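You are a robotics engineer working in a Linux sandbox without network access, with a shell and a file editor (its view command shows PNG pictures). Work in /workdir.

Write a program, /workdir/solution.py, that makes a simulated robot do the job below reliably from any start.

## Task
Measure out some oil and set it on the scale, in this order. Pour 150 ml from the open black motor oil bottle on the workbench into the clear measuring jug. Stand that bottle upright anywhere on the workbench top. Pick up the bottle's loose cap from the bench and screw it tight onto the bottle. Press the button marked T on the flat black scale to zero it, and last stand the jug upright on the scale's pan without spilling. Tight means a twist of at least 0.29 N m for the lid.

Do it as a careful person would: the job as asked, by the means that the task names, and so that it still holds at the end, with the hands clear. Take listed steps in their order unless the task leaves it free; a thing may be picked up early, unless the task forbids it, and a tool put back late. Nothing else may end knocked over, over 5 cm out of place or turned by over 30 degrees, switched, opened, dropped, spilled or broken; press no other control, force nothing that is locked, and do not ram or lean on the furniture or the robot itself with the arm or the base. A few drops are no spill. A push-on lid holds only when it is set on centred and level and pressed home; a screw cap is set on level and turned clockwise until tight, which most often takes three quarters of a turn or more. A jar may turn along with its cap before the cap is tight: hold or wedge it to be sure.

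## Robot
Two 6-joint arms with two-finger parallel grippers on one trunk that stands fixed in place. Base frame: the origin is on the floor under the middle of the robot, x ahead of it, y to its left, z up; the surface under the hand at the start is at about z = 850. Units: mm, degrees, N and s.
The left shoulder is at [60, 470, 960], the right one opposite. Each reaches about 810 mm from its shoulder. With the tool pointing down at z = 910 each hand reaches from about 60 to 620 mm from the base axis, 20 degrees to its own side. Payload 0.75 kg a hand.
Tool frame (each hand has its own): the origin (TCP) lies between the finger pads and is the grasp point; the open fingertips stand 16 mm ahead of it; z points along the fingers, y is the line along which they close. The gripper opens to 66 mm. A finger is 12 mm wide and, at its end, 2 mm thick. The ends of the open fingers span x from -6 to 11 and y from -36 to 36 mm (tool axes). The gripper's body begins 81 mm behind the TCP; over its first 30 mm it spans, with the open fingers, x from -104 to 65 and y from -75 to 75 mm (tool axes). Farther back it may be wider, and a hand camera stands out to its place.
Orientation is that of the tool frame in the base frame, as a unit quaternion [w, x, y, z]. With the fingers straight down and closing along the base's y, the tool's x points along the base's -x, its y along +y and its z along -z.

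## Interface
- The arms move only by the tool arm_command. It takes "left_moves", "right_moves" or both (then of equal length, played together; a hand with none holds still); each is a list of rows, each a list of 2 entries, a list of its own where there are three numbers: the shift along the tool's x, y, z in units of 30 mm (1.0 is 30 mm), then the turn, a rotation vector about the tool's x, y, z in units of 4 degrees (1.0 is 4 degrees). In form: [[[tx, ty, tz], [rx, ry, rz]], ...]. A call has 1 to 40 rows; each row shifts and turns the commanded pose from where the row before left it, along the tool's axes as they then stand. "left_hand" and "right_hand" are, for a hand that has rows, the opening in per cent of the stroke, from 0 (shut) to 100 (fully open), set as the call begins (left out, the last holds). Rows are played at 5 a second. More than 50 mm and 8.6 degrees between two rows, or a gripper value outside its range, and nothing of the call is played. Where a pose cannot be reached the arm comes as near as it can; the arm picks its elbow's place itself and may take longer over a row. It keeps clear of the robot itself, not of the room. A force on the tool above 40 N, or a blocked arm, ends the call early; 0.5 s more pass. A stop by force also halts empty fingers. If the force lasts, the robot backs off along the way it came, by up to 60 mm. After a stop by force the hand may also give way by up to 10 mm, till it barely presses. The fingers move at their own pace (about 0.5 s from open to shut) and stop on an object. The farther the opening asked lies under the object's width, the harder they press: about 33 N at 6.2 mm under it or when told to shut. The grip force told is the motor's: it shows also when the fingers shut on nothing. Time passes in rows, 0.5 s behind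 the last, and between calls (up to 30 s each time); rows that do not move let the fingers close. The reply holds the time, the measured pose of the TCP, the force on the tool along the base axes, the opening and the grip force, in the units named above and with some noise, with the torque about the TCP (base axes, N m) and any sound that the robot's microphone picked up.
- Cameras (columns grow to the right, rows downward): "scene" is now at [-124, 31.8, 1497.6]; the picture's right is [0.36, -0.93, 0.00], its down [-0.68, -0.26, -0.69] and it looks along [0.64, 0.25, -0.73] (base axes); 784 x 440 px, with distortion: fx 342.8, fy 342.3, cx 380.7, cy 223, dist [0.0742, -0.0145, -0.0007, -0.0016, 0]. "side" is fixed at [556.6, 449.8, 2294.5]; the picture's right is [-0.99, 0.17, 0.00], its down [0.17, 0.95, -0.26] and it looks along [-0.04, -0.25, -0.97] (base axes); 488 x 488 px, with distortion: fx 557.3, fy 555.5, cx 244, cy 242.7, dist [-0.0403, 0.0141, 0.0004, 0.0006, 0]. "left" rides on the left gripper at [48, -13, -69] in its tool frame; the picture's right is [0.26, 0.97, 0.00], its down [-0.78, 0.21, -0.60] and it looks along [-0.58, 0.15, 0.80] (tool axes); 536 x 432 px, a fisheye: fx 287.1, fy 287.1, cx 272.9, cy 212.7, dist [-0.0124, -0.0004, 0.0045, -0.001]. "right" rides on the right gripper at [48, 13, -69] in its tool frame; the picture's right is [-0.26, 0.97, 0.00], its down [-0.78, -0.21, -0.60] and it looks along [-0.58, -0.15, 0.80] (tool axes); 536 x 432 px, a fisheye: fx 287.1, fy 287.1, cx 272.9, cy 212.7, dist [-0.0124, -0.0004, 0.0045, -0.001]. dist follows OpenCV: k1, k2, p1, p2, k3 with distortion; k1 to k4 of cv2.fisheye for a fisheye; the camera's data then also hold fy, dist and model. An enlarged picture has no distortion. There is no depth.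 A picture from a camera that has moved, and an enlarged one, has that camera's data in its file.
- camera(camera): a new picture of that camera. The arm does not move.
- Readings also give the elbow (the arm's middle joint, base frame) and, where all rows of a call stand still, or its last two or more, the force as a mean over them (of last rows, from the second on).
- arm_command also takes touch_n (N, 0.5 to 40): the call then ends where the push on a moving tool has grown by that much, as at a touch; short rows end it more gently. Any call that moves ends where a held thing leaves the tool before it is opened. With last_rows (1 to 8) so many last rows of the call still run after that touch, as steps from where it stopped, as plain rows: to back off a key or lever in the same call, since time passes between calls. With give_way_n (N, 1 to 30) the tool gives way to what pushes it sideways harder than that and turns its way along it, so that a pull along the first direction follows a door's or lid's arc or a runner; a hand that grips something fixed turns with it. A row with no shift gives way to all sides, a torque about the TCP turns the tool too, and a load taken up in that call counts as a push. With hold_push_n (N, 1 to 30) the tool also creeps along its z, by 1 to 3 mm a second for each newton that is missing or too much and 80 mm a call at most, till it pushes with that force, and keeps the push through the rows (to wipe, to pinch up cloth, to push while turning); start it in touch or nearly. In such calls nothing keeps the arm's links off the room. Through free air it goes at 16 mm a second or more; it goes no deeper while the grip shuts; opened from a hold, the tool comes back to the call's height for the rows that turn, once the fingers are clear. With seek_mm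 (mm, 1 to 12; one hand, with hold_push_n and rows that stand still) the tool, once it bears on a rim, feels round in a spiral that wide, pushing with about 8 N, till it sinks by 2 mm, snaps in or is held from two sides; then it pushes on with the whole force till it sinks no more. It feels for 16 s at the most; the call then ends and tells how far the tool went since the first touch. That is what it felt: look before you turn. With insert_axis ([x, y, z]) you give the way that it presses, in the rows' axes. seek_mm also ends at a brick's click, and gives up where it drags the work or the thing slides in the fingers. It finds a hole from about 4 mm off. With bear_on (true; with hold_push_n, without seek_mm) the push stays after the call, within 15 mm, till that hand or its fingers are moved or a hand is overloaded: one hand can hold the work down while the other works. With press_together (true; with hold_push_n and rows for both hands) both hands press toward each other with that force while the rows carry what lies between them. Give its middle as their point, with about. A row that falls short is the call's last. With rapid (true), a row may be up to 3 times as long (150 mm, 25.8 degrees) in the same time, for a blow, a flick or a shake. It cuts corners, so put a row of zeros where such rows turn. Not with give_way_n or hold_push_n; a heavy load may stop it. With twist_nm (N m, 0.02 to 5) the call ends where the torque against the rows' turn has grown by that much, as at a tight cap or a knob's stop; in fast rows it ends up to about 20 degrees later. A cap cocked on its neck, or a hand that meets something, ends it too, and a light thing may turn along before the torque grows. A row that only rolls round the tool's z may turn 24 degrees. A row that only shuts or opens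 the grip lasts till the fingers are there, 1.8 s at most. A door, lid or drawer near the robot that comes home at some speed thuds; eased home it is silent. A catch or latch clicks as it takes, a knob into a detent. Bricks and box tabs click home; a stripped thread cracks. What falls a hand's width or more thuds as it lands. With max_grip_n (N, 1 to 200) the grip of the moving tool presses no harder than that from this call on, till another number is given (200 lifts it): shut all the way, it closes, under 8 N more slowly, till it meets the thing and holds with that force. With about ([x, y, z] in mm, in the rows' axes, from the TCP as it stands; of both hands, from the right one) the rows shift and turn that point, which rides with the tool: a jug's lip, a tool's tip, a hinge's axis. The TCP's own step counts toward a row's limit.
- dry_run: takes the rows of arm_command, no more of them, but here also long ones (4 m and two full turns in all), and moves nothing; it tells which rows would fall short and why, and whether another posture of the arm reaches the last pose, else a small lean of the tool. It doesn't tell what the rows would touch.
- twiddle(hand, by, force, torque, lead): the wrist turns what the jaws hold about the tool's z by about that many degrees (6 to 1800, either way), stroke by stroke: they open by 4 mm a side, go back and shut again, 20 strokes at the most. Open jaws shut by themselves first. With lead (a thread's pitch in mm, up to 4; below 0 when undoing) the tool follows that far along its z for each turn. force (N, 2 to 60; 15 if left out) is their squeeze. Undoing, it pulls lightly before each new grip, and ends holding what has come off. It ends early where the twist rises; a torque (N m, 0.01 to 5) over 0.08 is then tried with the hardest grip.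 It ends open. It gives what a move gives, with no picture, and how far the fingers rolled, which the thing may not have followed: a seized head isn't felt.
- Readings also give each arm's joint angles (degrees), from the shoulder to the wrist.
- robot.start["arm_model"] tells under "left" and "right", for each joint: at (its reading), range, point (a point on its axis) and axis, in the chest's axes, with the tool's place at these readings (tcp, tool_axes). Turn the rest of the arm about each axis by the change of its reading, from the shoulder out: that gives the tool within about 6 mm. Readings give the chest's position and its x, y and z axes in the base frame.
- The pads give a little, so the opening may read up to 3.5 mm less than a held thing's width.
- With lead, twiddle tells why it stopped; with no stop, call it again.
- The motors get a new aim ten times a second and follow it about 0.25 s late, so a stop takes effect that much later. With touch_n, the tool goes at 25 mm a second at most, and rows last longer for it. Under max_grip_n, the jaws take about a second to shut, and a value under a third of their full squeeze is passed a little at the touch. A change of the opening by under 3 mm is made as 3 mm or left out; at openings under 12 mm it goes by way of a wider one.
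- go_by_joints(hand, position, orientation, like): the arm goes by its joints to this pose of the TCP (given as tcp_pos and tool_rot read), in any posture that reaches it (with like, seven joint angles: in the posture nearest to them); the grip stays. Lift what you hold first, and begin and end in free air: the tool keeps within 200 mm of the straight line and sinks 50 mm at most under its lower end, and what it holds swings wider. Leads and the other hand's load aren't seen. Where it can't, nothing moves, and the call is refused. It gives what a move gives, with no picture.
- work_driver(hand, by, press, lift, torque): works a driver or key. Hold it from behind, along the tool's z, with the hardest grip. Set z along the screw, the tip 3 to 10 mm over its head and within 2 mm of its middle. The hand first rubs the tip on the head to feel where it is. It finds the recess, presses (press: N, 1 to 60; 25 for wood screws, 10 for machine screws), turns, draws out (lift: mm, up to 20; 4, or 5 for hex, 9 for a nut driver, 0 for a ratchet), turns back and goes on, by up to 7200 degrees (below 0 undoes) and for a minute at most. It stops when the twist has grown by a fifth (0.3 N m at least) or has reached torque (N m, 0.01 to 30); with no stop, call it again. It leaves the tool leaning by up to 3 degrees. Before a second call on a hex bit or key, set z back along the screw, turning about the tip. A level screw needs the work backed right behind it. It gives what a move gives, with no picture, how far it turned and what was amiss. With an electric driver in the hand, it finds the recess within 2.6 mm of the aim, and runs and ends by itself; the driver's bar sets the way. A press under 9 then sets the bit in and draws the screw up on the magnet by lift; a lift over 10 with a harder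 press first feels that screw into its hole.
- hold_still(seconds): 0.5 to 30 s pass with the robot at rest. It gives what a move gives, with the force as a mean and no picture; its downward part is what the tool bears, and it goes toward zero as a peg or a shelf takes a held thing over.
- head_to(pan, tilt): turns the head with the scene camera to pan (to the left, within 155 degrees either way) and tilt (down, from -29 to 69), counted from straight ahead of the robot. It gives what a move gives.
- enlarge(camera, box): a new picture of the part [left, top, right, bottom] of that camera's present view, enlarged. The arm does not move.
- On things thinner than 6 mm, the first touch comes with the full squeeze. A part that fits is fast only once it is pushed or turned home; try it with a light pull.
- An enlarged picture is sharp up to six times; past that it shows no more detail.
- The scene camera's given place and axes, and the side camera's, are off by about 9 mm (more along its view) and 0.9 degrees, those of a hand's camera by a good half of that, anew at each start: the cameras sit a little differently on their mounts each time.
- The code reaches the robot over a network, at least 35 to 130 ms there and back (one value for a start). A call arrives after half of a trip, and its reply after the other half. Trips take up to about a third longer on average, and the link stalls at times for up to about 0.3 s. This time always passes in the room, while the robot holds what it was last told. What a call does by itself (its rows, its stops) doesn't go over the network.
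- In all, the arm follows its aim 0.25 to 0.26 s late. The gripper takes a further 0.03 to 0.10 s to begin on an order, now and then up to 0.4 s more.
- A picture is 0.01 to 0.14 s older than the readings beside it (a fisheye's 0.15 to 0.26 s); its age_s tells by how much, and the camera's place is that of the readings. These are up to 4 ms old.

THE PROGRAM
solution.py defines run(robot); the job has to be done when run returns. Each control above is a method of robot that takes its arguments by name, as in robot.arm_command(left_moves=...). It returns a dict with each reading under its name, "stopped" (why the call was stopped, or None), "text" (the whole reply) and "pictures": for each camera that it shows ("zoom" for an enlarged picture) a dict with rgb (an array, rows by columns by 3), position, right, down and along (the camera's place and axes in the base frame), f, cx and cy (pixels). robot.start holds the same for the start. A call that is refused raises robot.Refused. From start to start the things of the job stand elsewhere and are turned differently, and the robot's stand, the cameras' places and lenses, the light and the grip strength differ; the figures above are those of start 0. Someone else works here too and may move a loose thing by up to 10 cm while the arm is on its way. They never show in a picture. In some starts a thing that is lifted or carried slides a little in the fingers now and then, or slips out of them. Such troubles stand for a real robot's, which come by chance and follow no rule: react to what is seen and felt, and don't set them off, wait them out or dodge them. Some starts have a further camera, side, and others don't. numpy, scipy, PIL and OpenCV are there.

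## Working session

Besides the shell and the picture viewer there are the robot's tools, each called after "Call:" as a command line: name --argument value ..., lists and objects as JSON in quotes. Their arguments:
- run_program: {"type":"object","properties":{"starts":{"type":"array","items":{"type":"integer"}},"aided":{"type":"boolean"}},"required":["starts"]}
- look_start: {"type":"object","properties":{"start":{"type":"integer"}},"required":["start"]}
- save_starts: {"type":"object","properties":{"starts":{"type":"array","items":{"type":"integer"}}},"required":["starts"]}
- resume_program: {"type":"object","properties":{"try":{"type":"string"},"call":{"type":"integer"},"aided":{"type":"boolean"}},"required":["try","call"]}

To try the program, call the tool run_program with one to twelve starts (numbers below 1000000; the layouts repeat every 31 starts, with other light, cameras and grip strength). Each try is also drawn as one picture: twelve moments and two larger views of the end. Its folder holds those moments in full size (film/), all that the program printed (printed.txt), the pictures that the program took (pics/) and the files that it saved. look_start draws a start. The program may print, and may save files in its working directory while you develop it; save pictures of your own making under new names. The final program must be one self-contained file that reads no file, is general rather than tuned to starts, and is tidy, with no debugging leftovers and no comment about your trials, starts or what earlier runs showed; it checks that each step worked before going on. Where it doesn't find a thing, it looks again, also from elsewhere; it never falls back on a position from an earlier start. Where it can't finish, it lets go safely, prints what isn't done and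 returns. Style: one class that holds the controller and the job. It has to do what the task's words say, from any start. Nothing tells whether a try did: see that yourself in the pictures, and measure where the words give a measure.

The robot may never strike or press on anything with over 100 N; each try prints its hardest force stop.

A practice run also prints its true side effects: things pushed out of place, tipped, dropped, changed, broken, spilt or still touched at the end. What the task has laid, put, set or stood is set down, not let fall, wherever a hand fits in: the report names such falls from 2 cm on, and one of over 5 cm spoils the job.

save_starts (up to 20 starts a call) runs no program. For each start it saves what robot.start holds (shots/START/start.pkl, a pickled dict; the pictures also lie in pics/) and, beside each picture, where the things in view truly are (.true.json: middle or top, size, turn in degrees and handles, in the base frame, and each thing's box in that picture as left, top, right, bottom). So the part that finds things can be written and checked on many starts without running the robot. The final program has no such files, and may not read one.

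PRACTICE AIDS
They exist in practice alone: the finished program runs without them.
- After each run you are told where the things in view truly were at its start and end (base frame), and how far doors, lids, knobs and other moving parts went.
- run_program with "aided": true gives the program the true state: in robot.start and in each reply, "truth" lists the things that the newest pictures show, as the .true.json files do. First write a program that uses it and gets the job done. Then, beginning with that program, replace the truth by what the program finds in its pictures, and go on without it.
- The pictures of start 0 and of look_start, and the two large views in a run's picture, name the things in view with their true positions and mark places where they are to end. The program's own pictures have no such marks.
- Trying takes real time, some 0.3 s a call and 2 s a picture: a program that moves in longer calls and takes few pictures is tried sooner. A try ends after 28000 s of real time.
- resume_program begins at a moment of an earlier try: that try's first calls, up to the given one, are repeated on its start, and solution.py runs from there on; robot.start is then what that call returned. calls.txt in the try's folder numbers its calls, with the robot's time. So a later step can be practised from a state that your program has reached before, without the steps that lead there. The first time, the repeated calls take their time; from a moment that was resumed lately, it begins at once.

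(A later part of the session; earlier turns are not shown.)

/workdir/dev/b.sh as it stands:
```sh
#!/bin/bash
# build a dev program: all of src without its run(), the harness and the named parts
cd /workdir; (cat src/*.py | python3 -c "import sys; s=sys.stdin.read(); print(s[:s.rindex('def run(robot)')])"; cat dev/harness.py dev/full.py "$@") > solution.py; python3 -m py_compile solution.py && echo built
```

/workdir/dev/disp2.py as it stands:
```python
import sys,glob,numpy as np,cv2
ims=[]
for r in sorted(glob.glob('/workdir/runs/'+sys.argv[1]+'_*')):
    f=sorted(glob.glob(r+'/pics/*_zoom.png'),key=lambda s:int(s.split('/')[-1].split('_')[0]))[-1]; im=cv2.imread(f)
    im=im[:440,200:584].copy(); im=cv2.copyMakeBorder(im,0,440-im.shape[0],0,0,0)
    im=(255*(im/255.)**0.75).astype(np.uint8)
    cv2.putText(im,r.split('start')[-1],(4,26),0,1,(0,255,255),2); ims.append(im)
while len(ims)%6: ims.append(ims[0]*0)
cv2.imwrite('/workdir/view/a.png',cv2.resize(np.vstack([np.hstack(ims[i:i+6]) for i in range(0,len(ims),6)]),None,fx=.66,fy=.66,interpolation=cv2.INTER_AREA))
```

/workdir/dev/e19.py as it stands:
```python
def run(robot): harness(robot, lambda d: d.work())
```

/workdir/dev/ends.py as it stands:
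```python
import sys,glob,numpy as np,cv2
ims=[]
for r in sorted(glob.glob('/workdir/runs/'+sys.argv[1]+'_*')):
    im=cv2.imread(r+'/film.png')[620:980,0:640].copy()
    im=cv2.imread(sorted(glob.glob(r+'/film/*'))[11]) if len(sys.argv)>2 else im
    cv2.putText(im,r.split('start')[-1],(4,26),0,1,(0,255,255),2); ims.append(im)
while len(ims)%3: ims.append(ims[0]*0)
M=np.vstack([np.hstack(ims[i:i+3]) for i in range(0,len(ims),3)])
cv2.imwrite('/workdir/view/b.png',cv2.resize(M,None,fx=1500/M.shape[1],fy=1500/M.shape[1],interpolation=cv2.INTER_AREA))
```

```bash
cd /workdir && f=runs/043_start3011/out.txt; sed -n '429,479p' $f | cut -c1-230; echo; sed -n '375,400p' $f | cut -c1-230
```

```text
=== STEP weigh_jug t 562.1 real 724
   ~ refit scale head fit=1.91 moved=1.7,0.1 at [406.  -87.7]
   > find scale [406.  -87.7 850. ] 0.1
   ~ refit capped head fit=1.59 moved=0.0,0.1 at [464.4 436.5]
   ~ refit capped head fit=1.61 moved=0.0,0.2 at [464.4 436.5]
   > find jug [464.4 436.5 850. ] -48.6
#431 t=570.6 arm_command l n=1 {'left_hand': 57.57575757575757} p=[ 275.6  620.6 1194.7] q=[-35.5 -10.9  75.4   1.7 119.9  -1.5] F=[0.8, 0.1, -1.9] M=[-0.02, -0.01, -0.01] o=37.8 g=0.0
#432 t=572.4 go_by_joints l n=0  p=[ 495.8  483.6 1143.4] q=[-14.4  -4.5  88.8  31.2  68.9 -43.5] F=[2.2, 2.1, 7.7] M=[0.06, 0.38, -0.16] o=37.8 g=0.1
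#433 t=574.3 arm_command l n=5  p=[ 496.7  478.2 1032.9] q=[-13.7  -3.  108.6  39.6  50.4 -57.7] F=[2.6, -0.1, 6.0] M=[-0.02, 0.3, -0.24] o=37.8 g=0.1
#434 t=575.1 arm_command l n=1  p=[ 497.4  479.9 1031. ] q=[-14.1  -2.7 108.8  40.5  50.3 -58.5] F=[2.1, 0.7, 7.2] M=[-0.08, 0.35, -0.27] o=37.8 g=0.1
   ~ refit capped head fit=1.56 moved=0.1,0.1 at [464.3 436.5]
   ~ refit capped hand fit=0.83 moved=2.4,1.4 at [466.7 436.7]
   > look_down_at jug [466.7 436.7 850. ] -47.1
#438 t=577.6 arm_command l n=2  p=[ 496.8  482.2 1013.3] q=[-13.7  -2.1 111.4  40.7  46.7 -58.6] F=[1.4, 2.0, 6.8] M=[-0.15, 0.3, -0.26] o=37.8 g=0.1
#439 t=578.6 arm_command l n=2  p=[ 497.9  482.3 1002.5] q=[-13.8  -1.2 112.7  42.5  45.1 -60.6] F=[2.3, 0.4, 6.4] M=[-0.13, 0.34, -0.31] o=37.8 g=0.0
#440 t=579.7 arm_command l n=2  p=[497.7 482.3 990.1] q=[-13.8  -0.5 114.5  44.9  43.  -64.2] F=[2.0, 0.2, 6.4] M=[-0.09, 0.32, -0.33] o=37.8 g=0.0
#441 t=580.7 arm_command l n=2  p=[498.6 482.7 979. ] q=[-13.8   0.6 115.4  46.6  41.5 -66.5] F=[2.5, 1.2, 7.1] M=[-0.11, 0.29, -0.33] o=37.8 g=0.1
#442 t=582.7 arm_command l n=6 {'left_hand': 0.0} p=[498.5 483.3 977.8] q=[-13.8   0.7 115.5  46.4  41.4 -66.2] F=[-1.9, 0.3, 4.2] M=[0.01, 0.25, -0.13] o=5.8 g=22.9
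#443 t=584.2 arm_command l n=4  p=[496.2 485.1 999.8] q=[-14.3  -1.  112.7  42.5  45.7 -61.6] F=[0.1, -1.4, -11.8] M=[0.21, -0.38, 0.28] o=5.1 g=23.5
#444 t=585.0 arm_command l n=1  p=[ 499.7  483.4 1005.4] q=[-13.9  -1.1 111.8  42.   45.7 -60.7] F=[0.1, 1.0, -11.7] M=[-0.04, 0.1, -0.19] o=5.1 g=23.1
   ~ part [4, 1.5, 4] n=6 [ 501.4  480.9 1007.9] 1.56
   > check_held jug at [471.1 433.5 880. ] tilt 1.5 tcp-in-thing [-15.6  55.3 125.4] slid 4 o=5.1
   ~ refit capped head fit=2.01 moved=0.2,0.6 at [347.1 105.3]
   ~ refit scale head fit=1.91 moved=0.0,0.0 at [406.  -87.7]
#448 t=595.0 arm_command l n=40  p=[ 506.7   38.9 1066.7] q=[44.9 29.7 54.2 -5.2 60.1 14.1] F=[-19.2, 18.9, -13.0] M=[-0.25, -0.31, -0.1] o=5.0 g=22.9
#449 t=597.0 arm_command l n=7  p=[ 468.6  -50.2 1061.1] q=[54.  45.5 27.1 -9.4 72.5 19.6] F=[-17.7, 27.0, -14.3] M=[-0.19, -0.25, -0.12] o=5.0 g=22.8
#450 t=598.6 arm_command l n=2  p=[ 465.6  -49.5 1071. ] q=[54.  43.6 29.1 -8.8 71.2 19.6] F=[-2.8, 4.8, -4.0] M=[-0.26, -0.3, -0.04] o=5.0 g=23.0
#450   TEXT ['stopped in row 2 (left hand): the force on the tool passed its limit at 40 N (the readings are from after the stop); the commanded pose is now the measured one'] stopped in row 2 (left hand): the force on the tool pa
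#451 t=599.8 arm_command l n=1  p=[ 464.3  -47.2 1067.4] q=[53.9 42.1 32.4 -8.8 69.7 19.2] F=[-3.8, 5.8, -3.0] M=[-0.13, -0.29, -0.03] o=5.0 g=23.3
#451   TEXT ['stopped in row 1 (left hand): the force on the tool passed its limit at 40 N (the readings are from after the stop); the commanded pose is now the measured one'] stopped in row 1 (left hand): the force on the tool pa
#452 t=600.6 arm_command l n=1  p=[ 464.1  -46.4 1072.7] q=[53.9 42.3 31.1 -8.8 70.7 19.2] F=[-9.8, 12.1, -7.9] M=[0.22, -0.07, -0.02] o=5.0 g=22.6
   ~ refit scale head fit=1.74 moved=0.1,0.0 at [406.  -87.7]
   ~ part [4, 1.5, 4] n=6 [ 465.1  -45.1 1071.3] 1.20
   ~ part [4, 1.5, 4] n=42 [ 465.1  -45.1 1071.3] 1.20
   > check_held jug at [423.8 -84.4 945.7] tilt 0.5 tcp-in-thing [-14.8  53.8 126.8] slid 2 o=5.0
#455 t=606.3 arm_command l n=14  p=[463.9 -49.1 996.1] q=[ 54.2  39.5  51.  -11.3  54.4  23.9] F=[15.0, -21.0, 9.3] M=[0.62, 0.38, 0.04] o=4.7 g=23.3
#456 t=607.3 arm_command l n=2  p=[463.3 -48.3 996.1] q=[ 54.2  38.9  52.2 -11.5  53.3  24.3] F=[16.9, -22.7, 7.2] M=[0.58, 0.3, 0.09] o=4.7 g=22.9
#457 t=608.6 arm_command l n=3  p=[462.8 -47.8 996.1] q=[ 54.2  38.3  53.5 -11.6  52.1  24.5] F=[14.3, -19.3, 7.9] M=[0.73, 0.49, 0.0] o=4.7 g=23.0
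#458 t=609.8 arm_command l n=3  p=[463.4 -48.5 996.4] q=[ 54.2  38.2  53.6 -11.4  51.6  24.6] F=[-6.4, 10.6, -3.5] M=[-0.19, -0.48, -0.07] o=4.7 g=23.1
#459 t=612.2 arm_command l n=4 {'left_hand': 45.45454545454545} p=[463.3 -48.5 996.6] q=[ 54.1  38.3  53.6 -11.4  51.7  24.6] F=[-3.5, 7.0, -3.4] M=[-0.1, -0.03, 0.0] o=29.7 g=0.1
#460 t=613.7 arm_command l n=4  p=[ 462.2  -48.9 1004.5] q=[ 54.2  39.1  50.  -10.5  55.6  24.1] F=[-15.2, 20.7, -5.8] M=[-0.2, -0.03, -0.01] o=29.7 g=0.1
#461 t=615.5 arm_command l n=6  p=[ 462.3  -49.6 1075.9] q=[54.2 43.4 28.5 -8.6 72.1 19.5] F=[-19.0, 25.1, -11.8] M=[-0.27, -0.29, 0.03] o=29.7 g=0.0
#462 t=617.0 arm_command l n=4  p=[ 439.8  -19.7 1146.1] q=[54.4 37.  26.1 -8.5 80.2 18.4] F=[9.7, -12.1, 2.7] M=[-0.29, -0.3, -0.01] o=29.7 g=0.1
#463 t=619.6 go_by_joints l n=0  p=[ 279.1  622.5 1194.3] q=[-35.2 -10.3  74.7   1.6 119.8  -1.3] F=[11.2, 6.0, 10.0] M=[0.28, -0.29, 0.05] o=29.7 g=0.1
   ~ refit capped head fit=1.40 moved=4.7,7.0 at [425.3 -91.6]
   > find jug [425.3 -91.6 868. ] -53.7
   ~ refit capped head fit=1.32 moved=0.2,1.1 at [425.5 -92. ]
=== END weigh_jug True {}
=== BELIEF {'bottle': ([347.1, 105.3, 850.0], 118), 'jug': ([425.3, -91.6, 868.0], -54), 'scale': ([406.0, -87.7, 850.0], 0)}
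SNAP weigh_jug at call 467
The job is done.

#379 t=493.3 arm_command l n=1  p=[ 345.9  109.2 1122. ] q=[ 50.4  27.1  38.6   2.1 117.  157.9] F=[18.3, -21.9, 16.8] M=[0.42, 0.2, 0.05] o=65.8 g=0.0
#380 t=494.2 arm_command l n=1  p=[ 347.   108.4 1121. ] q=[ 50.4  27.5  38.    1.9 117.3 157.9] F=[-14.0, 16.5, -14.2] M=[-0.15, -0.17, 0.05] o=65.8 g=0.1
   ~ part [5, 5, 2] n=13 [ 344.4  104.3 1056.9] 1.37
#383 t=496.7 arm_command l n=3  p=[ 344.   106.3 1102.1] q=[ 50.9  25.3  45.5   1.7 112.3 157.9] F=[17.1, -22.0, 13.2] M=[0.27, 0.33, -0.04] o=65.8 g=0.1
#384 t=498.0 arm_command l n=3  p=[ 343.6  101.9 1085.9] q=[ 51.3  24.3  50.5   1.7 107.8 158.1] F=[17.2, -20.8, 12.5] M=[0.36, 0.24, -0.02] o=65.8 g=0.0
#385 t=499.0 arm_command l n=2  p=[ 344.2  104.2 1070.9] q=[ 51.1  23.2  55.2   1.7 104.6 157.8] F=[15.7, -20.5, 11.3] M=[0.42, 0.18, 0.05] o=65.8 g=0.1
#386 t=501.0 arm_command l n=6 {'left_hand': 0.0} p=[ 344.1  104.2 1071. ] q=[ 50.9  22.9  55.5   2.1 104.2 157.7] F=[6.1, -9.2, 1.2] M=[0.02, 0.2, -0.02] o=37.8 g=22.9
#387 t=502.2 arm_command l n=3  p=[ 343.9  104.2 1071. ] q=[ 51.   22.7  55.9   2.1 103.9 157.7] F=[1.2, -2.9, 0.1] M=[-0.32, -0.38, 0.07] o=37.8 g=22.8
#388 t=506.2 arm_command l n=40 {'twist_nm': 0.15} p=[ 343.   105.6 1070.4] q=[ 50.9  22.6  56.2   2.2 104.   82. ] F=[2.3, -1.9, 3.1] M=[0.06, -0.14, -0.36] o=37.8 g=22.9
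#388   TEXT ['stopped in row 17 (left hand): the torque grew by the amount asked; the commanded pose is now the measured one'] stopped in row 17 (left hand): the torque grew by the amount asked; the commanded pose is now the measu
#390 t=508.6 arm_command l n=1  p=[ 342.8  105.6 1070.4] q=[ 50.9  22.6  56.2   2.1 104.1  82.2] F=[3.6, -4.5, 5.0] M=[0.09, 0.26, 0.21] o=37.8 g=23.3
#392 t=511.0 arm_command l n=1  p=[ 342.9  105.8 1070.4] q=[ 50.9  22.6  56.2   2.2 104.1  80.2] F=[8.2, -11.8, 10.0] M=[0.64, 0.27, 0.42] o=37.8 g=23.0
#394 t=513.4 arm_command l n=1  p=[ 343.2  106.  1070.4] q=[ 50.9  22.6  56.3   2.2 104.   78.1] F=[1.5, -3.2, 4.8] M=[0.55, 0.14, 0.48] o=37.8 g=23.4
#396 t=515.8 arm_command l n=1  p=[ 343.2  106.2 1070.5] q=[ 50.8  22.6  56.3   2.2 104.1  75.8] F=[-4.6, 4.7, -0.4] M=[0.21, -0.1, 0.56] o=37.8 g=22.9
   > turn_cap True
#398 t=518.6 arm_command l n=3  p=[ 343.6  106.3 1070.5] q=[ 50.8  22.6  56.2   2.2 104.   75.3] F=[-0.4, -1.3, -0.6] M=[-0.02, 0.11, 0.51] o=37.8 g=22.8
#399 t=520.2 arm_command l n=4 {'left_hand': 100.0} p=[ 344.3  106.5 1070.8] q=[ 50.8  22.5  56.2   2.1 104.   73.7] F=[2.4, -1.8, -3.8] M=[-0.09, 0.08, 0.0] o=65.8 g=0.0
#400 t=521.6 arm_command l n=4  p=[ 344.7  105.9 1093.1] q=[ 50.8  24.4  48.8   2.  109.8  73.7] F=[-15.6, 18.4, -14.1] M=[-0.35, -0.16, -0.02] o=65.8 g=0.1
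#401 t=522.9 arm_command l n=3  p=[ 343.3  107.3 1131.3] q=[ 50.7  28.8  33.6   2.2 120.3  73.9] F=[-17.2, 19.1, -17.0] M=[-0.22, -0.29, 0.08] o=65.8 g=0.0
#402 t=525.4 go_by_joints l n=0  p=[ 279.   622.4 1194.3] q=[-35.3 -10.3  74.8   1.6 119.8  -1.1] F=[10.7, 6.6, 11.5] M=[0.27, -0.23, 0.09] o=65.8 g=0.1
#403 t=526.6 arm_command r n=3  p=[357.4  90.2 967.6] q=[ 46.2  52.7  62.4 -88.3 -75.   66.2] F=[6.6, 5.9, -2.6] M=[0.2, 0.17, 0.34] o=56.9 g=22.5
#404 t=528.2 arm_command r n=4 {'right_hand': 100.0} p=[356.7  90.7 968. ] q=[ 46.2  52.7  62.4 -88.3 -74.9  66.2] F=[5.6, 6.2, -3.5] M=[0.11, 0.16, 0.13] o=66.0 g=0.1
#405 t=529.7 arm_command r n=4  p=[357.2  91.7 991.2] q=[ 46.3  50.6  61.9 -88.6 -74.4  68.7] F=[0.8, -0.4, -7.2] M=[0.2, 0.18, 0.33] o=66.0 g=0.1
#406 t=532.3 arm_command r n=10  p=[ 354.9   90.1 1140.6] q=[ 46.4  42.9  47.  -95.3 -74.   92.6] F=[-1.4, -2.7, -7.2] M=[0.09, 0.03, -0.02] o=66.0 g=0.1
#407 t=538.2 go_by_joints r n=0  p=[ 279.1 -622.3 1194.3] q=[-33.6 -11.9  76.   -4.7 117.3   0.4] F=[10.6, -5.2, 9.8] M=[-0.17, -0.41, 0.0] o=66.0 g=0.1
   ~ refit capped head fit=2.04 moved=2.6,0.5 at [346.9 105.3]
```

Call:
run_program --starts '[41237,52814,63391,74968,86545,98122,109699,121276,132853,144430,156007,167584]'

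```text
start 41237: the program ran to its end; ended at 510 s after 412 calls; force stops 0; side effects: none; picture: runs/044_start41237/film.png
truly, at the start (base frame, mm): motor oil bottle middle [503.0, 384.0, 961.0], turned 96.0 degrees; measuring jug middle [406.0, 109.0, 922.0], turned 159.0 degrees; workbench top top [780.0, -220.0, 850.0], turned -90.0 degrees; parts scale tare button middle [314.0, -145.0, 869.0], slid to -0.0 (shut 0.0, open 2.0); parts scale pan top [418.0, -90.0, 868.0], turned -90.0 degrees; lid middle [350.0, 270.0, 861.0], turned -90.0 degrees; plastic tag middle [581.0, -319.0, 851.0], turned -90.0 degrees; terminal clamp bolt middle [631.0, -438.0, 861.0], turned to -0.0 degrees (shut 0.0, open 720.0); battery terminal clamp middle [632.0, -458.0, 859.0], turned -98.0 degrees; red box flap middle [627.0, -440.0, 851.0], turned -90.0 degrees
truly, at the end (base frame, mm): motor oil bottle middle [344.0, 198.0, 961.0], turned -140.0 degrees; measuring jug middle [416.0, -101.0, 940.0], turned -167.0 degrees; workbench top top [780.0, -220.0, 850.0], turned -90.0 degrees; parts scale tare button middle [314.0, -145.0, 869.0], slid to -0.0 (shut 0.0, open 2.0); parts scale pan top [418.0, -90.0, 868.0], turned -90.0 degrees; vice jaw middle [270.0, 660.0, 920.0], slid to 0.0 (shut 0.0, open 80.0); vice screw bar middle [195.0, 660.0, 896.0], turned to 0.0 degrees (shut 0.0, open 200.0); lid middle [344.0, 198.0, 1066.0], turned 1.0 degrees
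truly, parts that move: parts scale tare button slides from 0 (shut) to 2 (open) mm: -0 at the start, -0 to 2 on the way, -0 at the end; terminal clamp bolt turns from 0 (shut) to 720 (open) degrees: -0 at the start, -0 to -0 on the way, -0 at the end; vice jaw slides from 0 (shut) to 80 (open) mm: 0 at the start, 0 to 0 on the way, 0 at the end; vice screw bar turns from 0 (shut) to 200 (open) degrees: 0 at the start, 0 to 0 on the way, 0 at the end; purple battery pack release button slides from 0 (shut) to 3 (open) mm: -0 at the start, -0 to -0 on the way, -0 at the end; black card end turns from 0 (shut) to 150 (open) degrees: 0 at the start, 0 to 0 on the way, 0 at the end; black card end turns from 0 (shut) to 150 (open) degrees: 0 at the start, 0 to 0 on the way, 0 at the end; black card end turns from 0 (shut) to 150 (open) degrees: 0 at the start, 0 to 0 on the way, 0 at the end
Poured about 148 ml.
The job is done.

start 52814: the program ran to its end; ended at 521 s after 422 calls; force stops 0; side effects: none; picture: runs/044_start52814/film.png
truly, at the start (base frame, mm): motor oil bottle middle [431.0, 470.0, 961.0], turned -113.0 degrees; measuring jug middle [313.0, 164.0, 922.0], turned -13.0 degrees; parts scale tare button middle [264.0, -95.0, 869.0], slid to -0.0 (shut 0.0, open 2.0); parts scale pan top [368.0, -40.0, 868.0], turned -90.0 degrees; lid middle [300.0, 320.0, 861.0], turned -90.0 degrees; spare purple pack release button middle [553.0, -652.0, 892.0], slid to -0.0 (shut 0.0, open 3.0); battery terminal clamp middle [582.0, -408.0, 859.0], turned -98.0 degrees; terminal clamp bolt middle [581.0, -388.0, 861.0], turned to -0.0 degrees (shut 0.0, open 720.0); red box flap middle [577.0, -390.0, 851.0], turned -90.0 degrees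; round cream release button middle [624.0, -386.0, 900.0], slid to -0.0 (shut 0.0, open 4.0); plastic tag middle [531.0, -269.0, 851.0], turned -90.0 degrees
truly, at the end (base frame, mm): motor oil bottle middle [274.0, 146.0, 961.0], turned -95.0 degrees; measuring jug middle [363.0, -47.0, 940.0], turned -67.0 degrees; workbench top top [730.0, -170.0, 850.0], turned -90.0 degrees; parts scale tare button middle [264.0, -95.0, 869.0], slid to -0.0 (shut 0.0, open 2.0); parts scale pan top [368.0, -40.0, 868.0], turned -90.0 degrees; vice jaw middle [220.0, 710.0, 920.0], slid to 0.0 (shut 0.0, open 80.0); vice screw bar middle [145.0, 710.0, 896.0], turned to 0.0 degrees (shut 0.0, open 200.0); spare purple pack release button middle [553.0, -652.0, 892.0], slid to -0.0 (shut 0.0, open 3.0); spare cover bolt middle [530.0, 590.0, 863.0], turned -90.0 degrees
truly, parts that move: parts scale tare button slides from 0 (shut) to 2 (open) mm: -0 at the start, -0 to 2 on the way, -0 at the end; spare purple pack release button slides from 0 (shut) to 3 (open) mm: -0 at the start, -0 to -0 on the way, -0 at the end; terminal clamp bolt turns from 0 (shut) to 720 (open) degrees: -0 at the start, -0 to -0 on the way, -0 at the end; round cream release button slides from 0 (shut) to 4 (open) mm: -0 at the start, -0 to -0 on the way, -0 at the end; vice jaw slides from 0 (shut) to 80 (open) mm: 0 at the start, 0 to 0 on the way, 0 at the end; vice screw bar turns from 0 (shut) to 200 (open) degrees: 0 at the start, 0 to 0 on the way, 0 at the end; purple battery pack release button slides from 0 (shut) to 3 (open) mm: -0 at the start, -0 to -0 on the way, -0 at the end; black card end turns from 0 (shut) to 150 (open) degrees: 0 at the start, 0 to 0 on the way, 0 at the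 end
Poured about 145 ml.
The job is done.

start 63391: the program ran to its end; ended at 528 s after 433 calls; force stops 0; side effects: none; picture: runs/044_start63391/film.png
truly, at the start (base frame, mm): motor oil bottle middle [468.0, 497.0, 961.0], turned 46.0 degrees; measuring jug middle [325.0, 128.0, 922.0], turned -70.0 degrees; parts scale tare button middle [314.0, -145.0, 869.0], slid to -0.0 (shut 0.0, open 2.0); parts scale pan top [418.0, -90.0, 868.0], turned -90.0 degrees; lid middle [350.0, 270.0, 861.0], turned -90.0 degrees; vice jaw middle [270.0, 660.0, 920.0], slid to 0.0 (shut 0.0, open 80.0); plastic tag middle [581.0, -319.0, 851.0], turned -90.0 degrees; terminal clamp bolt middle [631.0, -438.0, 861.0], turned to -0.0 degrees (shut 0.0, open 720.0); battery terminal clamp middle [632.0, -458.0, 859.0], turned -98.0 degrees; red box flap middle [627.0, -440.0, 851.0], turned -90.0 degrees
truly, at the end (base frame, mm): motor oil bottle middle [332.0, 103.0, 961.0], turned -101.0 degrees; measuring jug middle [432.0, -96.0, 940.0], turned -29.0 degrees; workbench top top [780.0, -220.0, 850.0], turned -90.0 degrees; parts scale tare button middle [314.0, -145.0, 869.0], slid to -0.0 (shut 0.0, open 2.0); parts scale pan top [418.0, -90.0, 868.0], turned -90.0 degrees; vice jaw middle [270.0, 660.0, 920.0], slid to 0.0 (shut 0.0, open 80.0); vice screw bar middle [195.0, 660.0, 896.0], turned to 0.0 degrees (shut 0.0, open 200.0)
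truly, parts that move: parts scale tare button slides from 0 (shut) to 2 (open) mm: -0 at the start, -0 to 2 on the way, -0 at the end; vice jaw slides from 0 (shut) to 80 (open) mm: 0 at the start, 0 to 0 on the way, 0 at the end; terminal clamp bolt turns from 0 (shut) to 720 (open) degrees: -0 at the start, -0 to -0 on the way, -0 at the end; vice screw bar turns from 0 (shut) to 200 (open) degrees: 0 at the start, 0 to 0 on the way, 0 at the end; black card end turns from 0 (shut) to 150 (open) degrees: 0 at the start, 0 to 0 on the way, 0 at the end; purple battery pack release button slides from 0 (shut) to 3 (open) mm: -0 at the start, -0 to -0 on the way, -0 at the end; black card end turns from 0 (shut) to 150 (open) degrees: 0 at the start, 0 to 0 on the way, 0 at the end; black card end turns from 0 (shut) to 150 (open) degrees: 0 at the start, 0 to 0 on the way, 0 at the end
Poured about 151 ml.
The job is done.

start 74968: the program ran to its end; ended at 540 s after 413 calls; force stops 0; side effects: none; picture: runs/044_start74968/film.png
truly, at the start (base frame, mm): motor oil bottle middle [433.0, 515.0, 961.0], turned 65.0 degrees; measuring jug middle [385.0, 94.0, 922.0], turned 171.0 degrees; workbench top top [780.0, -220.0, 850.0], turned -90.0 degrees; parts scale tare button middle [314.0, -145.0, 869.0], slid to -0.0 (shut 0.0, open 2.0); parts scale pan top [418.0, -90.0, 868.0], turned -90.0 degrees; lid middle [350.0, 270.0, 861.0], turned -90.0 degrees; vice jaw middle [270.0, 660.0, 920.0], slid to 0.0 (shut 0.0, open 80.0); plastic tag middle [581.0, -319.0, 851.0], turned -90.0 degrees; terminal clamp bolt middle [631.0, -438.0, 861.0], turned to -0.0 degrees (shut 0.0, open 720.0); battery terminal clamp middle [632.0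, -458.0, 859.0], turned -98.0 degrees; red box flap middle [627.0, -440.0, 851.0], turned -90.0 degrees
truly, at the end (base frame, mm): motor oil bottle middle [348.0, 195.0, 961.0], turned -142.0 degrees; measuring jug middle [416.0, -79.0, 940.0], turned 116.0 degrees; workbench top top [780.0, -220.0, 850.0], turned -90.0 degrees; parts scale tare button middle [314.0, -145.0, 869.0], slid to -0.0 (shut 0.0, open 2.0); parts scale pan top [418.0, -90.0, 868.0], turned -90.0 degrees; vice jaw middle [270.0, 660.0, 920.0], slid to 0.0 (shut 0.0, open 80.0); vice screw bar middle [195.0, 660.0, 896.0], turned to 0.0 degrees (shut 0.0, open 200.0)
truly, parts that move: parts scale tare button slides from 0 (shut) to 2 (open) mm: -0 at the start, -0 to 2 on the way, -0 at the end; vice jaw slides from 0 (shut) to 80 (open) mm: 0 at the start, 0 to 0 on the way, 0 at the end; terminal clamp bolt turns from 0 (shut) to 720 (open) degrees: -0 at the start, -0 to -0 on the way, -0 at the end; vice screw bar turns from 0 (shut) to 200 (open) degrees: 0 at the start, 0 to 0 on the way, 0 at the end; purple battery pack release button slides from 0 (shut) to 3 (open) mm: -0 at the start, -0 to -0 on the way, -0 at the end; black card end turns from 0 (shut) to 150 (open) degrees: 0 at the start, 0 to 0 on the way, 0 at the end; black card end turns from 0 (shut) to 150 (open) degrees: 0 at the start, 0 to 0 on the way, 0 at the end; black card end turns from 0 (shut) to 150 (open) degrees: 0 at the start, 0 to 0 on the way, 0 at the end
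Poured about 150 ml.
The job is done.

start 86545: the program ran to its end; ended at 521 s after 421 calls; force stops 0; side effects: none; picture: runs/044_start86545/film.png
truly, at the start (base frame, mm): motor oil bottle middle [454.0, 451.0, 961.0], turned -70.0 degrees; measuring jug middle [338.0, 67.0, 922.0], turned -142.0 degrees; workbench top top [780.0, -270.0, 850.0], turned -90.0 degrees; parts scale tare button middle [314.0, -195.0, 869.0], slid to -0.0 (shut 0.0, open 2.0); parts scale pan top [418.0, -140.0, 868.0], turned -90.0 degrees; lid middle [350.0, 220.0, 861.0], turned -90.0 degrees; plastic tag middle [581.0, -369.0, 851.0], turned -90.0 degrees; terminal clamp bolt middle [631.0, -488.0, 861.0], turned to -0.0 degrees (shut 0.0, open 720.0); battery terminal clamp middle [632.0, -508.0, 859.0], turned -98.0 degrees; red box flap middle [627.0, -490.0, 851.0], turned -90.0 degrees
truly, at the end (base frame, mm): motor oil bottle middle [331.0, 234.0, 961.0], turned -97.0 degrees; measuring jug middle [419.0, -145.0, 940.0], turned -138.0 degrees; workbench top top [780.0, -270.0, 850.0], turned -90.0 degrees; parts scale tare button middle [314.0, -195.0, 869.0], slid to -0.0 (shut 0.0, open 2.0); parts scale pan top [418.0, -140.0, 868.0], turned -90.0 degrees; vice jaw middle [270.0, 610.0, 920.0], slid to 0.0 (shut 0.0, open 80.0); vice screw bar middle [195.0, 610.0, 896.0], turned to 0.0 degrees (shut 0.0, open 200.0); lid middle [331.0, 234.0, 1066.0], turned -147.0 degrees
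truly, parts that move: parts scale tare button slides from 0 (shut) to 2 (open) mm: -0 at the start, -0 to 2 on the way, -0 at the end; terminal clamp bolt turns from 0 (shut) to 720 (open) degrees: -0 at the start, -0 to -0 on the way, -0 at the end; vice jaw slides from 0 (shut) to 80 (open) mm: 0 at the start, 0 to 0 on the way, 0 at the end; vice screw bar turns from 0 (shut) to 200 (open) degrees: 0 at the start, 0 to 0 on the way, 0 at the end; purple battery pack release button slides from 0 (shut) to 3 (open) mm: -0 at the start, -0 to -0 on the way, -0 at the end; black card end turns from 0 (shut) to 150 (open) degrees: 0 at the start, 0 to 0 on the way, 0 at the end; round cream release button slides from 0 (shut) to 4 (open) mm: -0 at the start, -0 to -0 on the way, -0 at the end; black card end turns from 0 (shut) to 150 (open) degrees: 0 at the start, 0 to 0 on the way, 0 at the end
Poured about 148 ml.
The job is done.

start 98122: the program ran to its end; ended at 534 s after 417 calls; force stops 0; side effects: none; picture: runs/044_start98122/film.png
truly, at the start (base frame, mm): motor oil bottle middle [503.0, 384.0, 961.0], turned 96.0 degrees; measuring jug middle [406.0, 109.0, 922.0], turned 159.0 degrees; parts scale tare button middle [314.0, -145.0, 869.0], slid to -0.0 (shut 0.0, open 2.0); parts scale pan top [418.0, -90.0, 868.0], turned -90.0 degrees; lid middle [350.0, 270.0, 861.0], turned -90.0 degrees; plastic tag middle [581.0, -319.0, 851.0], turned -90.0 degrees; terminal clamp bolt middle [631.0, -438.0, 861.0], turned to -0.0 degrees (shut 0.0, open 720.0); battery terminal clamp middle [632.0, -458.0, 859.0], turned -98.0 degrees; red box flap middle [627.0, -440.0, 851.0], turned -90.0 degrees
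truly, at the end (base frame, mm): motor oil bottle middle [344.0, 198.0, 961.0], turned -141.0 degrees; measuring jug middle [419.0, -76.0, 940.0], turned 109.0 degrees; workbench top top [780.0, -220.0, 850.0], turned -90.0 degrees; parts scale tare button middle [314.0, -145.0, 869.0], slid to -0.0 (shut 0.0, open 2.0); parts scale pan top [418.0, -90.0, 868.0], turned -90.0 degrees; vice jaw middle [270.0, 660.0, 920.0], slid to 0.0 (shut 0.0, open 80.0); vice screw bar middle [195.0, 660.0, 896.0], turned to 0.0 degrees (shut 0.0, open 200.0)
truly, parts that move: parts scale tare button slides from 0 (shut) to 2 (open) mm: -0 at the start, -0 to 2 on the way, -0 at the end; terminal clamp bolt turns from 0 (shut) to 720 (open) degrees: -0 at the start, -0 to -0 on the way, -0 at the end; vice jaw slides from 0 (shut) to 80 (open) mm: 0 at the start, 0 to 0 on the way, 0 at the end; vice screw bar turns from 0 (shut) to 200 (open) degrees: 0 at the start, 0 to 0 on the way, 0 at the end; purple battery pack release button slides from 0 (shut) to 3 (open) mm: -0 at the start, -0 to -0 on the way, -0 at the end; black card end turns from 0 (shut) to 150 (open) degrees: 0 at the start, 0 to 0 on the way, 0 at the end; black card end turns from 0 (shut) to 150 (open) degrees: 0 at the start, 0 to 0 on the way, 0 at the end; black card end turns from 0 (shut) to 150 (open) degrees: 0 at the start, 0 to 0 on the way, 0 at the end
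Poured about 146 ml.
The job is done.

start 109699: the program ran to its end; ended at 635 s after 553 calls; force stops 0; side effects: none; picture: runs/044_start109699/film.png
truly, at the start (base frame, mm): motor oil bottle middle [431.0, 470.0, 961.0], turned -113.0 degrees; measuring jug middle [313.0, 164.0, 922.0], turned -13.0 degrees; parts scale tare button middle [264.0, -95.0, 869.0], slid to -0.0 (shut 0.0, open 2.0); parts scale pan top [368.0, -40.0, 868.0], turned -90.0 degrees; lid middle [300.0, 320.0, 861.0], turned -90.0 degrees; spare purple pack release button middle [553.0, -652.0, 892.0], slid to -0.0 (shut 0.0, open 3.0); battery terminal clamp middle [582.0, -408.0, 859.0], turned -98.0 degrees; terminal clamp bolt middle [581.0, -388.0, 861.0], turned to -0.0 degrees (shut 0.0, open 720.0); red box flap middle [577.0, -390.0, 851.0], turned -90.0 degrees; round cream release button middle [624.0, -386.0, 900.0], slid to -0.0 (shut 0.0, open 4.0); plastic tag middle [531.0, -269.0, 851.0], turned -90.0 degrees; small washer middle [524.0, 160.0, 853.0], turned -90.0 degrees
truly, at the end (base frame, mm): motor oil bottle middle [297.0, 186.0, 961.0], turned 56.0 degrees; measuring jug middle [391.0, -52.0, 940.0], turned -24.0 degrees; workbench top top [730.0, -170.0, 850.0], turned -90.0 degrees; parts scale tare button middle [264.0, -95.0, 869.0], slid to -0.0 (shut 0.0, open 2.0); parts scale pan top [368.0, -40.0, 868.0], turned -90.0 degrees; vice jaw middle [220.0, 710.0, 920.0], slid to 0.0 (shut 0.0, open 80.0); vice screw bar middle [145.0, 710.0, 896.0], turned to 0.0 degrees (shut 0.0, open 200.0); spare purple pack release button middle [553.0, -652.0, 892.0], slid to -0.0 (shut 0.0, open 3.0); spare cover bolt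 middle [530.0, 590.0, 863.0], turned -90.0 degrees
truly, parts that move: parts scale tare button slides from 0 (shut) to 2 (open) mm: -0 at the start, -0 to 2 on the way, -0 at the end; spare purple pack release button slides from 0 (shut) to 3 (open) mm: -0 at the start, -0 to -0 on the way, -0 at the end; terminal clamp bolt turns from 0 (shut) to 720 (open) degrees: -0 at the start, -0 to -0 on the way, -0 at the end; round cream release button slides from 0 (shut) to 4 (open) mm: -0 at the start, -0 to -0 on the way, -0 at the end; vice jaw slides from 0 (shut) to 80 (open) mm: 0 at the start, 0 to 0 on the way, 0 at the end; vice screw bar turns from 0 (shut) to 200 (open) degrees: 0 at the start, 0 to 0 on the way, 0 at the end; purple battery pack release button slides from 0 (shut) to 3 (open) mm: -0 at the start, -0 to -0 on the way, -0 at the end; black card end turns from 0 (shut) to 150 (open) degrees: 0 at the start, 0 to 0 on the way, 0 at the end
Mishap: the bottle slipped from the hand.
Poured about 148 ml.
Mishap: the bottle slipped from the hand.
Mishap: the bottle slipped from the hand.
The job is done.

start 121276: the program ran to its end; ended at 543 s after 395 calls; force stops 0; side effects: none; picture: runs/044_start121276/film.png
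truly, at the start (base frame, mm): motor oil bottle middle [389.0, 433.0, 961.0], turned 93.0 degrees; measuring jug middle [463.0, 177.0, 922.0], turned -76.0 degrees; workbench top top [780.0, -220.0, 850.0], turned -90.0 degrees; parts scale tare button middle [314.0, -145.0, 869.0], slid to -0.0 (shut 0.0, open 2.0); parts scale pan top [418.0, -90.0, 868.0], turned -90.0 degrees; lid middle [350.0, 270.0, 861.0], turned -90.0 degrees; plastic tag middle [581.0, -319.0, 851.0], turned -90.0 degrees; terminal clamp bolt middle [631.0, -438.0, 861.0], turned to -0.0 degrees (shut 0.0, open 720.0); battery terminal clamp middle [632.0, -458.0, 859.0], turned -98.0 degrees; red box flap middle [627.0, -440.0, 851.0], turned -90.0 degrees
truly, at the end (base frame, mm): motor oil bottle middle [339.0, 103.0, 961.0], turned 114.0 degrees; measuring jug middle [423.0, -107.0, 940.0], turned -98.0 degrees; workbench top top [780.0, -220.0, 850.0], turned -90.0 degrees; parts scale tare button middle [314.0, -145.0, 869.0], slid to -0.0 (shut 0.0, open 2.0); parts scale pan top [418.0, -90.0, 868.0], turned -90.0 degrees; vice jaw middle [270.0, 660.0, 920.0], slid to 0.0 (shut 0.0, open 80.0); vice screw bar middle [195.0, 660.0, 896.0], turned to 0.0 degrees (shut 0.0, open 200.0)
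truly, parts that move: parts scale tare button slides from 0 (shut) to 2 (open) mm: -0 at the start, -0 to 2 on the way, -0 at the end; terminal clamp bolt turns from 0 (shut) to 720 (open) degrees: -0 at the start, -0 to -0 on the way, -0 at the end; vice jaw slides from 0 (shut) to 80 (open) mm: 0 at the start, 0 to 0 on the way, 0 at the end; vice screw bar turns from 0 (shut) to 200 (open) degrees: 0 at the start, 0 to 0 on the way, 0 at the end; black card end turns from 0 (shut) to 150 (open) degrees: 0 at the start, 0 to 0 on the way, 0 at the end; purple battery pack release button slides from 0 (shut) to 3 (open) mm: -0 at the start, -0 to -0 on the way, -0 at the end; black card end turns from 0 (shut) to 150 (open) degrees: 0 at the start, 0 to 0 on the way, 0 at the end; black card end turns from 0 (shut) to 150 (open) degrees: 0 at the start, 0 to 0 on the way, 0 at the end
Poured about 146 ml.
The job is done.

start 132853: the program ran to its end; ended at 542 s after 417 calls; force stops 0; side effects: none; picture: runs/044_start132853/film.png
truly, at the start (base frame, mm): motor oil bottle middle [473.0, 304.0, 961.0], turned 29.0 degrees; measuring jug middle [364.0, 68.0, 922.0], turned -160.0 degrees; workbench top top [780.0, -270.0, 850.0], turned -90.0 degrees; parts scale tare button middle [314.0, -195.0, 869.0], slid to -0.0 (shut 0.0, open 2.0); parts scale pan top [418.0, -140.0, 868.0], turned -90.0 degrees; lid middle [350.0, 220.0, 861.0], turned -90.0 degrees; plastic tag middle [581.0, -369.0, 851.0], turned -90.0 degrees; terminal clamp bolt middle [631.0, -488.0, 861.0], turned to -0.0 degrees (shut 0.0, open 720.0); battery terminal clamp middle [632.0, -508.0, 859.0], turned -98.0 degrees; red box flap middle [627.0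, -490.0, 851.0], turned -90.0 degrees
truly, at the end (base frame, mm): motor oil bottle middle [342.0, 131.0, 961.0], turned -129.0 degrees; measuring jug middle [407.0, -138.0, 940.0], turned -169.0 degrees; workbench top top [780.0, -270.0, 850.0], turned -90.0 degrees; parts scale tare button middle [314.0, -195.0, 869.0], slid to -0.0 (shut 0.0, open 2.0); parts scale pan top [418.0, -140.0, 868.0], turned -90.0 degrees; vice jaw middle [270.0, 610.0, 920.0], slid to 0.0 (shut 0.0, open 80.0); vice screw bar middle [195.0, 610.0, 896.0], turned to 0.0 degrees (shut 0.0, open 200.0)
truly, parts that move: parts scale tare button slides from 0 (shut) to 2 (open) mm: -0 at the start, -0 to 2 on the way, -0 at the end; terminal clamp bolt turns from 0 (shut) to 720 (open) degrees: -0 at the start, -0 to -0 on the way, -0 at the end; vice jaw slides from 0 (shut) to 80 (open) mm: 0 at the start, 0 to 0 on the way, 0 at the end; vice screw bar turns from 0 (shut) to 200 (open) degrees: 0 at the start, 0 to 0 on the way, 0 at the end; purple battery pack release button slides from 0 (shut) to 3 (open) mm: -0 at the start, -0 to -0 on the way, -0 at the end; black card end turns from 0 (shut) to 150 (open) degrees: 0 at the start, 0 to 0 on the way, 0 at the end; black card end turns from 0 (shut) to 150 (open) degrees: 0 at the start, 0 to 0 on the way, 0 at the end; black card end turns from 0 (shut) to 150 (open) degrees: 0 at the start, 0 to 0 on the way, 0 at the end
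Poured about 150 ml.
The job is done.

start 144430: the program ran to its end; ended at 584 s after 442 calls; force stops 0; side effects: none; picture: runs/044_start144430/film.png
truly, at the start (base frame, mm): motor oil bottle middle [354.0, 557.0, 961.0], turned 116.0 degrees; measuring jug middle [341.0, 149.0, 922.0], turned -15.0 degrees; parts scale tare button middle [264.0, -95.0, 869.0], slid to -0.0 (shut 0.0, open 2.0); parts scale pan top [368.0, -40.0, 868.0], turned -90.0 degrees; lid middle [300.0, 320.0, 861.0], turned -90.0 degrees; spare purple pack release button middle [553.0, -652.0, 892.0], slid to -0.0 (shut 0.0, open 3.0); battery terminal clamp middle [582.0, -408.0, 859.0], turned -98.0 degrees; terminal clamp bolt middle [581.0, -388.0, 861.0], turned to -0.0 degrees (shut 0.0, open 720.0); vice jaw middle [220.0, 710.0, 920.0], slid to 0.0 (shut 0.0, open 80.0); red box flap middle [577.0, -390.0, 851.0], turned -90.0 degrees; round cream release button middle [624.0, -386.0, 900.0], slid to -0.0 (shut 0.0, open 4.0); plastic tag middle [531.0, -269.0, 851.0], turned -90.0 degrees; spare purple pack middle [600.0, -645.0, 875.0], turned -82.0 degrees
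truly, at the end (base frame, mm): motor oil bottle middle [374.0, 207.0, 961.0], turned 99.0 degrees; measuring jug middle [385.0, -46.0, 940.0], turned -21.0 degrees; workbench top top [730.0, -170.0, 850.0], turned -90.0 degrees; parts scale tare button middle [264.0, -95.0, 869.0], slid to -0.0 (shut 0.0, open 2.0); parts scale pan top [368.0, -40.0, 868.0], turned -90.0 degrees; vice jaw middle [220.0, 710.0, 920.0], slid to 0.0 (shut 0.0, open 80.0); vice screw bar middle [145.0, 710.0, 896.0], turned to 0.0 degrees (shut 0.0, open 200.0); spare purple pack release button middle [553.0, -652.0, 892.0], slid to -0.0 (shut 0.0, open 3.0); spare cover bolt middle [530.0, 590.0, 863.0], turned -90.0 degrees; lid middle [374.0, 207.0, 1066.0], turned -8.0 degrees
truly, parts that move: parts scale tare button slides from 0 (shut) to 2 (open) mm: -0 at the start, -0 to 2 on the way, -0 at the end; spare purple pack release button slides from 0 (shut) to 3 (open) mm: -0 at the start, -0 to -0 on the way, -0 at the end; terminal clamp bolt turns from 0 (shut) to 720 (open) degrees: -0 at the start, -0 to -0 on the way, -0 at the end; vice jaw slides from 0 (shut) to 80 (open) mm: 0 at the start, 0 to 0 on the way, 0 at the end; round cream release button slides from 0 (shut) to 4 (open) mm: -0 at the start, -0 to -0 on the way, -0 at the end; vice screw bar turns from 0 (shut) to 200 (open) degrees: 0 at the start, 0 to 0 on the way, 0 at the end; purple battery pack release button slides from 0 (shut) to 3 (open) mm: -0 at the start, -0 to -0 on the way, -0 at the end; black card end turns from 0 (shut) to 150 (open) degrees: 0 at the start, 0 to 0 on the way, 0 at the end
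Poured about 153 ml.
Mishap: the bottle slipped from the hand.
The job is done.

start 156007: the program ran to its end; ended at 549 s after 454 calls; force stops 0; side effects: none; picture: runs/044_start156007/film.png
truly, at the start (base frame, mm): motor oil bottle middle [438.0, 382.0, 961.0], turned -97.0 degrees; measuring jug middle [393.0, 148.0, 922.0], turned -23.0 degrees; workbench top top [780.0, -220.0, 850.0], turned -90.0 degrees; parts scale tare button middle [314.0, -145.0, 869.0], slid to -0.0 (shut 0.0, open 2.0); parts scale pan top [418.0, -90.0, 868.0], turned -90.0 degrees; lid middle [350.0, 270.0, 861.0], turned -90.0 degrees; plastic tag middle [581.0, -319.0, 851.0], turned -90.0 degrees; terminal clamp bolt middle [631.0, -438.0, 861.0], turned to -0.0 degrees (shut 0.0, open 720.0); battery terminal clamp middle [632.0, -458.0, 859.0], turned -98.0 degrees
truly, at the end (base frame, mm): motor oil bottle middle [346.0, 212.0, 961.0], turned 54.0 degrees; measuring jug middle [438.0, -94.0, 940.0], turned -45.0 degrees; workbench top top [780.0, -220.0, 850.0], turned -90.0 degrees; parts scale tare button middle [314.0, -145.0, 869.0], slid to -0.0 (shut 0.0, open 2.0); parts scale pan top [418.0, -90.0, 868.0], turned -90.0 degrees; vice jaw middle [270.0, 660.0, 920.0], slid to 0.0 (shut 0.0, open 80.0); vice screw bar middle [195.0, 660.0, 896.0], turned to 0.0 degrees (shut 0.0, open 200.0); lid middle [346.0, 212.0, 1066.0], turned -90.0 degrees
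truly, parts that move: parts scale tare button slides from 0 (shut) to 2 (open) mm: -0 at the start, -0 to 2 on the way, -0 at the end; terminal clamp bolt turns from 0 (shut) to 720 (open) degrees: -0 at the start, -0 to -0 on the way, -0 at the end; vice jaw slides from 0 (shut) to 80 (open) mm: 0 at the start, 0 to 0 on the way, 0 at the end; vice screw bar turns from 0 (shut) to 200 (open) degrees: 0 at the start, 0 to 0 on the way, 0 at the end; black card end turns from 0 (shut) to 150 (open) degrees: 0 at the start, 0 to 0 on the way, 0 at the end; purple battery pack release button slides from 0 (shut) to 3 (open) mm: -0 at the start, -0 to -0 on the way, -0 at the end; black card end turns from 0 (shut) to 150 (open) degrees: 0 at the start, 0 to 0 on the way, 0 at the end; black card end turns from 0 (shut) to 150 (open) degrees: 0 at the start, 0 to 0 on the way, 0 at the end
Mishap: the bottle slipped from the hand.
Mishap: the bottle slipped from the hand.
Poured about 149 ml.
The job is done.

start 167584: the program ran to its end; ended at 497 s after 416 calls; force stops 0; side effects: none; picture: runs/044_start167584/film.png
truly, at the start (base frame, mm): motor oil bottle middle [392.0, 395.0, 961.0], turned 159.0 degrees; measuring jug middle [401.0, 133.0, 922.0], turned -48.0 degrees; parts scale tare button middle [314.0, -145.0, 869.0], slid to -0.0 (shut 0.0, open 2.0); parts scale pan top [418.0, -90.0, 868.0], turned -90.0 degrees; lid middle [350.0, 270.0, 861.0], turned -90.0 degrees; plastic tag middle [581.0, -319.0, 851.0], turned -90.0 degrees; terminal clamp bolt middle [631.0, -438.0, 861.0], turned to -0.0 degrees (shut 0.0, open 720.0); battery terminal clamp middle [632.0, -458.0, 859.0], turned -98.0 degrees; red box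 flap middle [627.0, -440.0, 851.0], turned -90.0 degrees
truly, at the end (base frame, mm): motor oil bottle middle [336.0, 130.0, 961.0], turned -117.0 degrees; measuring jug middle [430.0, -105.0, 940.0], turned -59.0 degrees; workbench top top [780.0, -220.0, 850.0], turned -90.0 degrees; parts scale tare button middle [314.0, -145.0, 869.0], slid to -0.0 (shut 0.0, open 2.0); parts scale pan top [418.0, -90.0, 868.0], turned -90.0 degrees; vice jaw middle [270.0, 660.0, 920.0], slid to 0.0 (shut 0.0, open 80.0); vice screw bar middle [195.0, 660.0, 896.0], turned to 0.0 degrees (shut 0.0, open 200.0)
truly, parts that move: parts scale tare button slides from 0 (shut) to 2 (open) mm: -0 at the start, -0 to 2 on the way, -0 at the end; terminal clamp bolt turns from 0 (shut) to 720 (open) degrees: -0 at the start, -0 to -0 on the way, -0 at the end; vice jaw slides from 0 (shut) to 80 (open) mm: 0 at the start, 0 to 0 on the way, 0 at the end; vice screw bar turns from 0 (shut) to 200 (open) degrees: 0 at the start, 0 to 0 on the way, 0 at the end; black card end turns from 0 (shut) to 150 (open) degrees: 0 at the start, 0 to 0 on the way, 0 at the end; purple battery pack release button slides from 0 (shut) to 3 (open) mm: -0 at the start, -0 to -0 on the way, -0 at the end; black card end turns from 0 (shut) to 150 (open) degrees: 0 at the start, 0 to 0 on the way, 0 at the end; black card end turns from 0 (shut) to 150 (open) degrees: 0 at the start, 0 to 0 on the way, 0 at the end
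Poured about 153 ml.
The job is done.
```

```bash
cd /workdir && python3 dev/disp2.py 044 && python3 dev/ends.py 044 x && dev/b.sh dev/e19.py
```

```text
built
```

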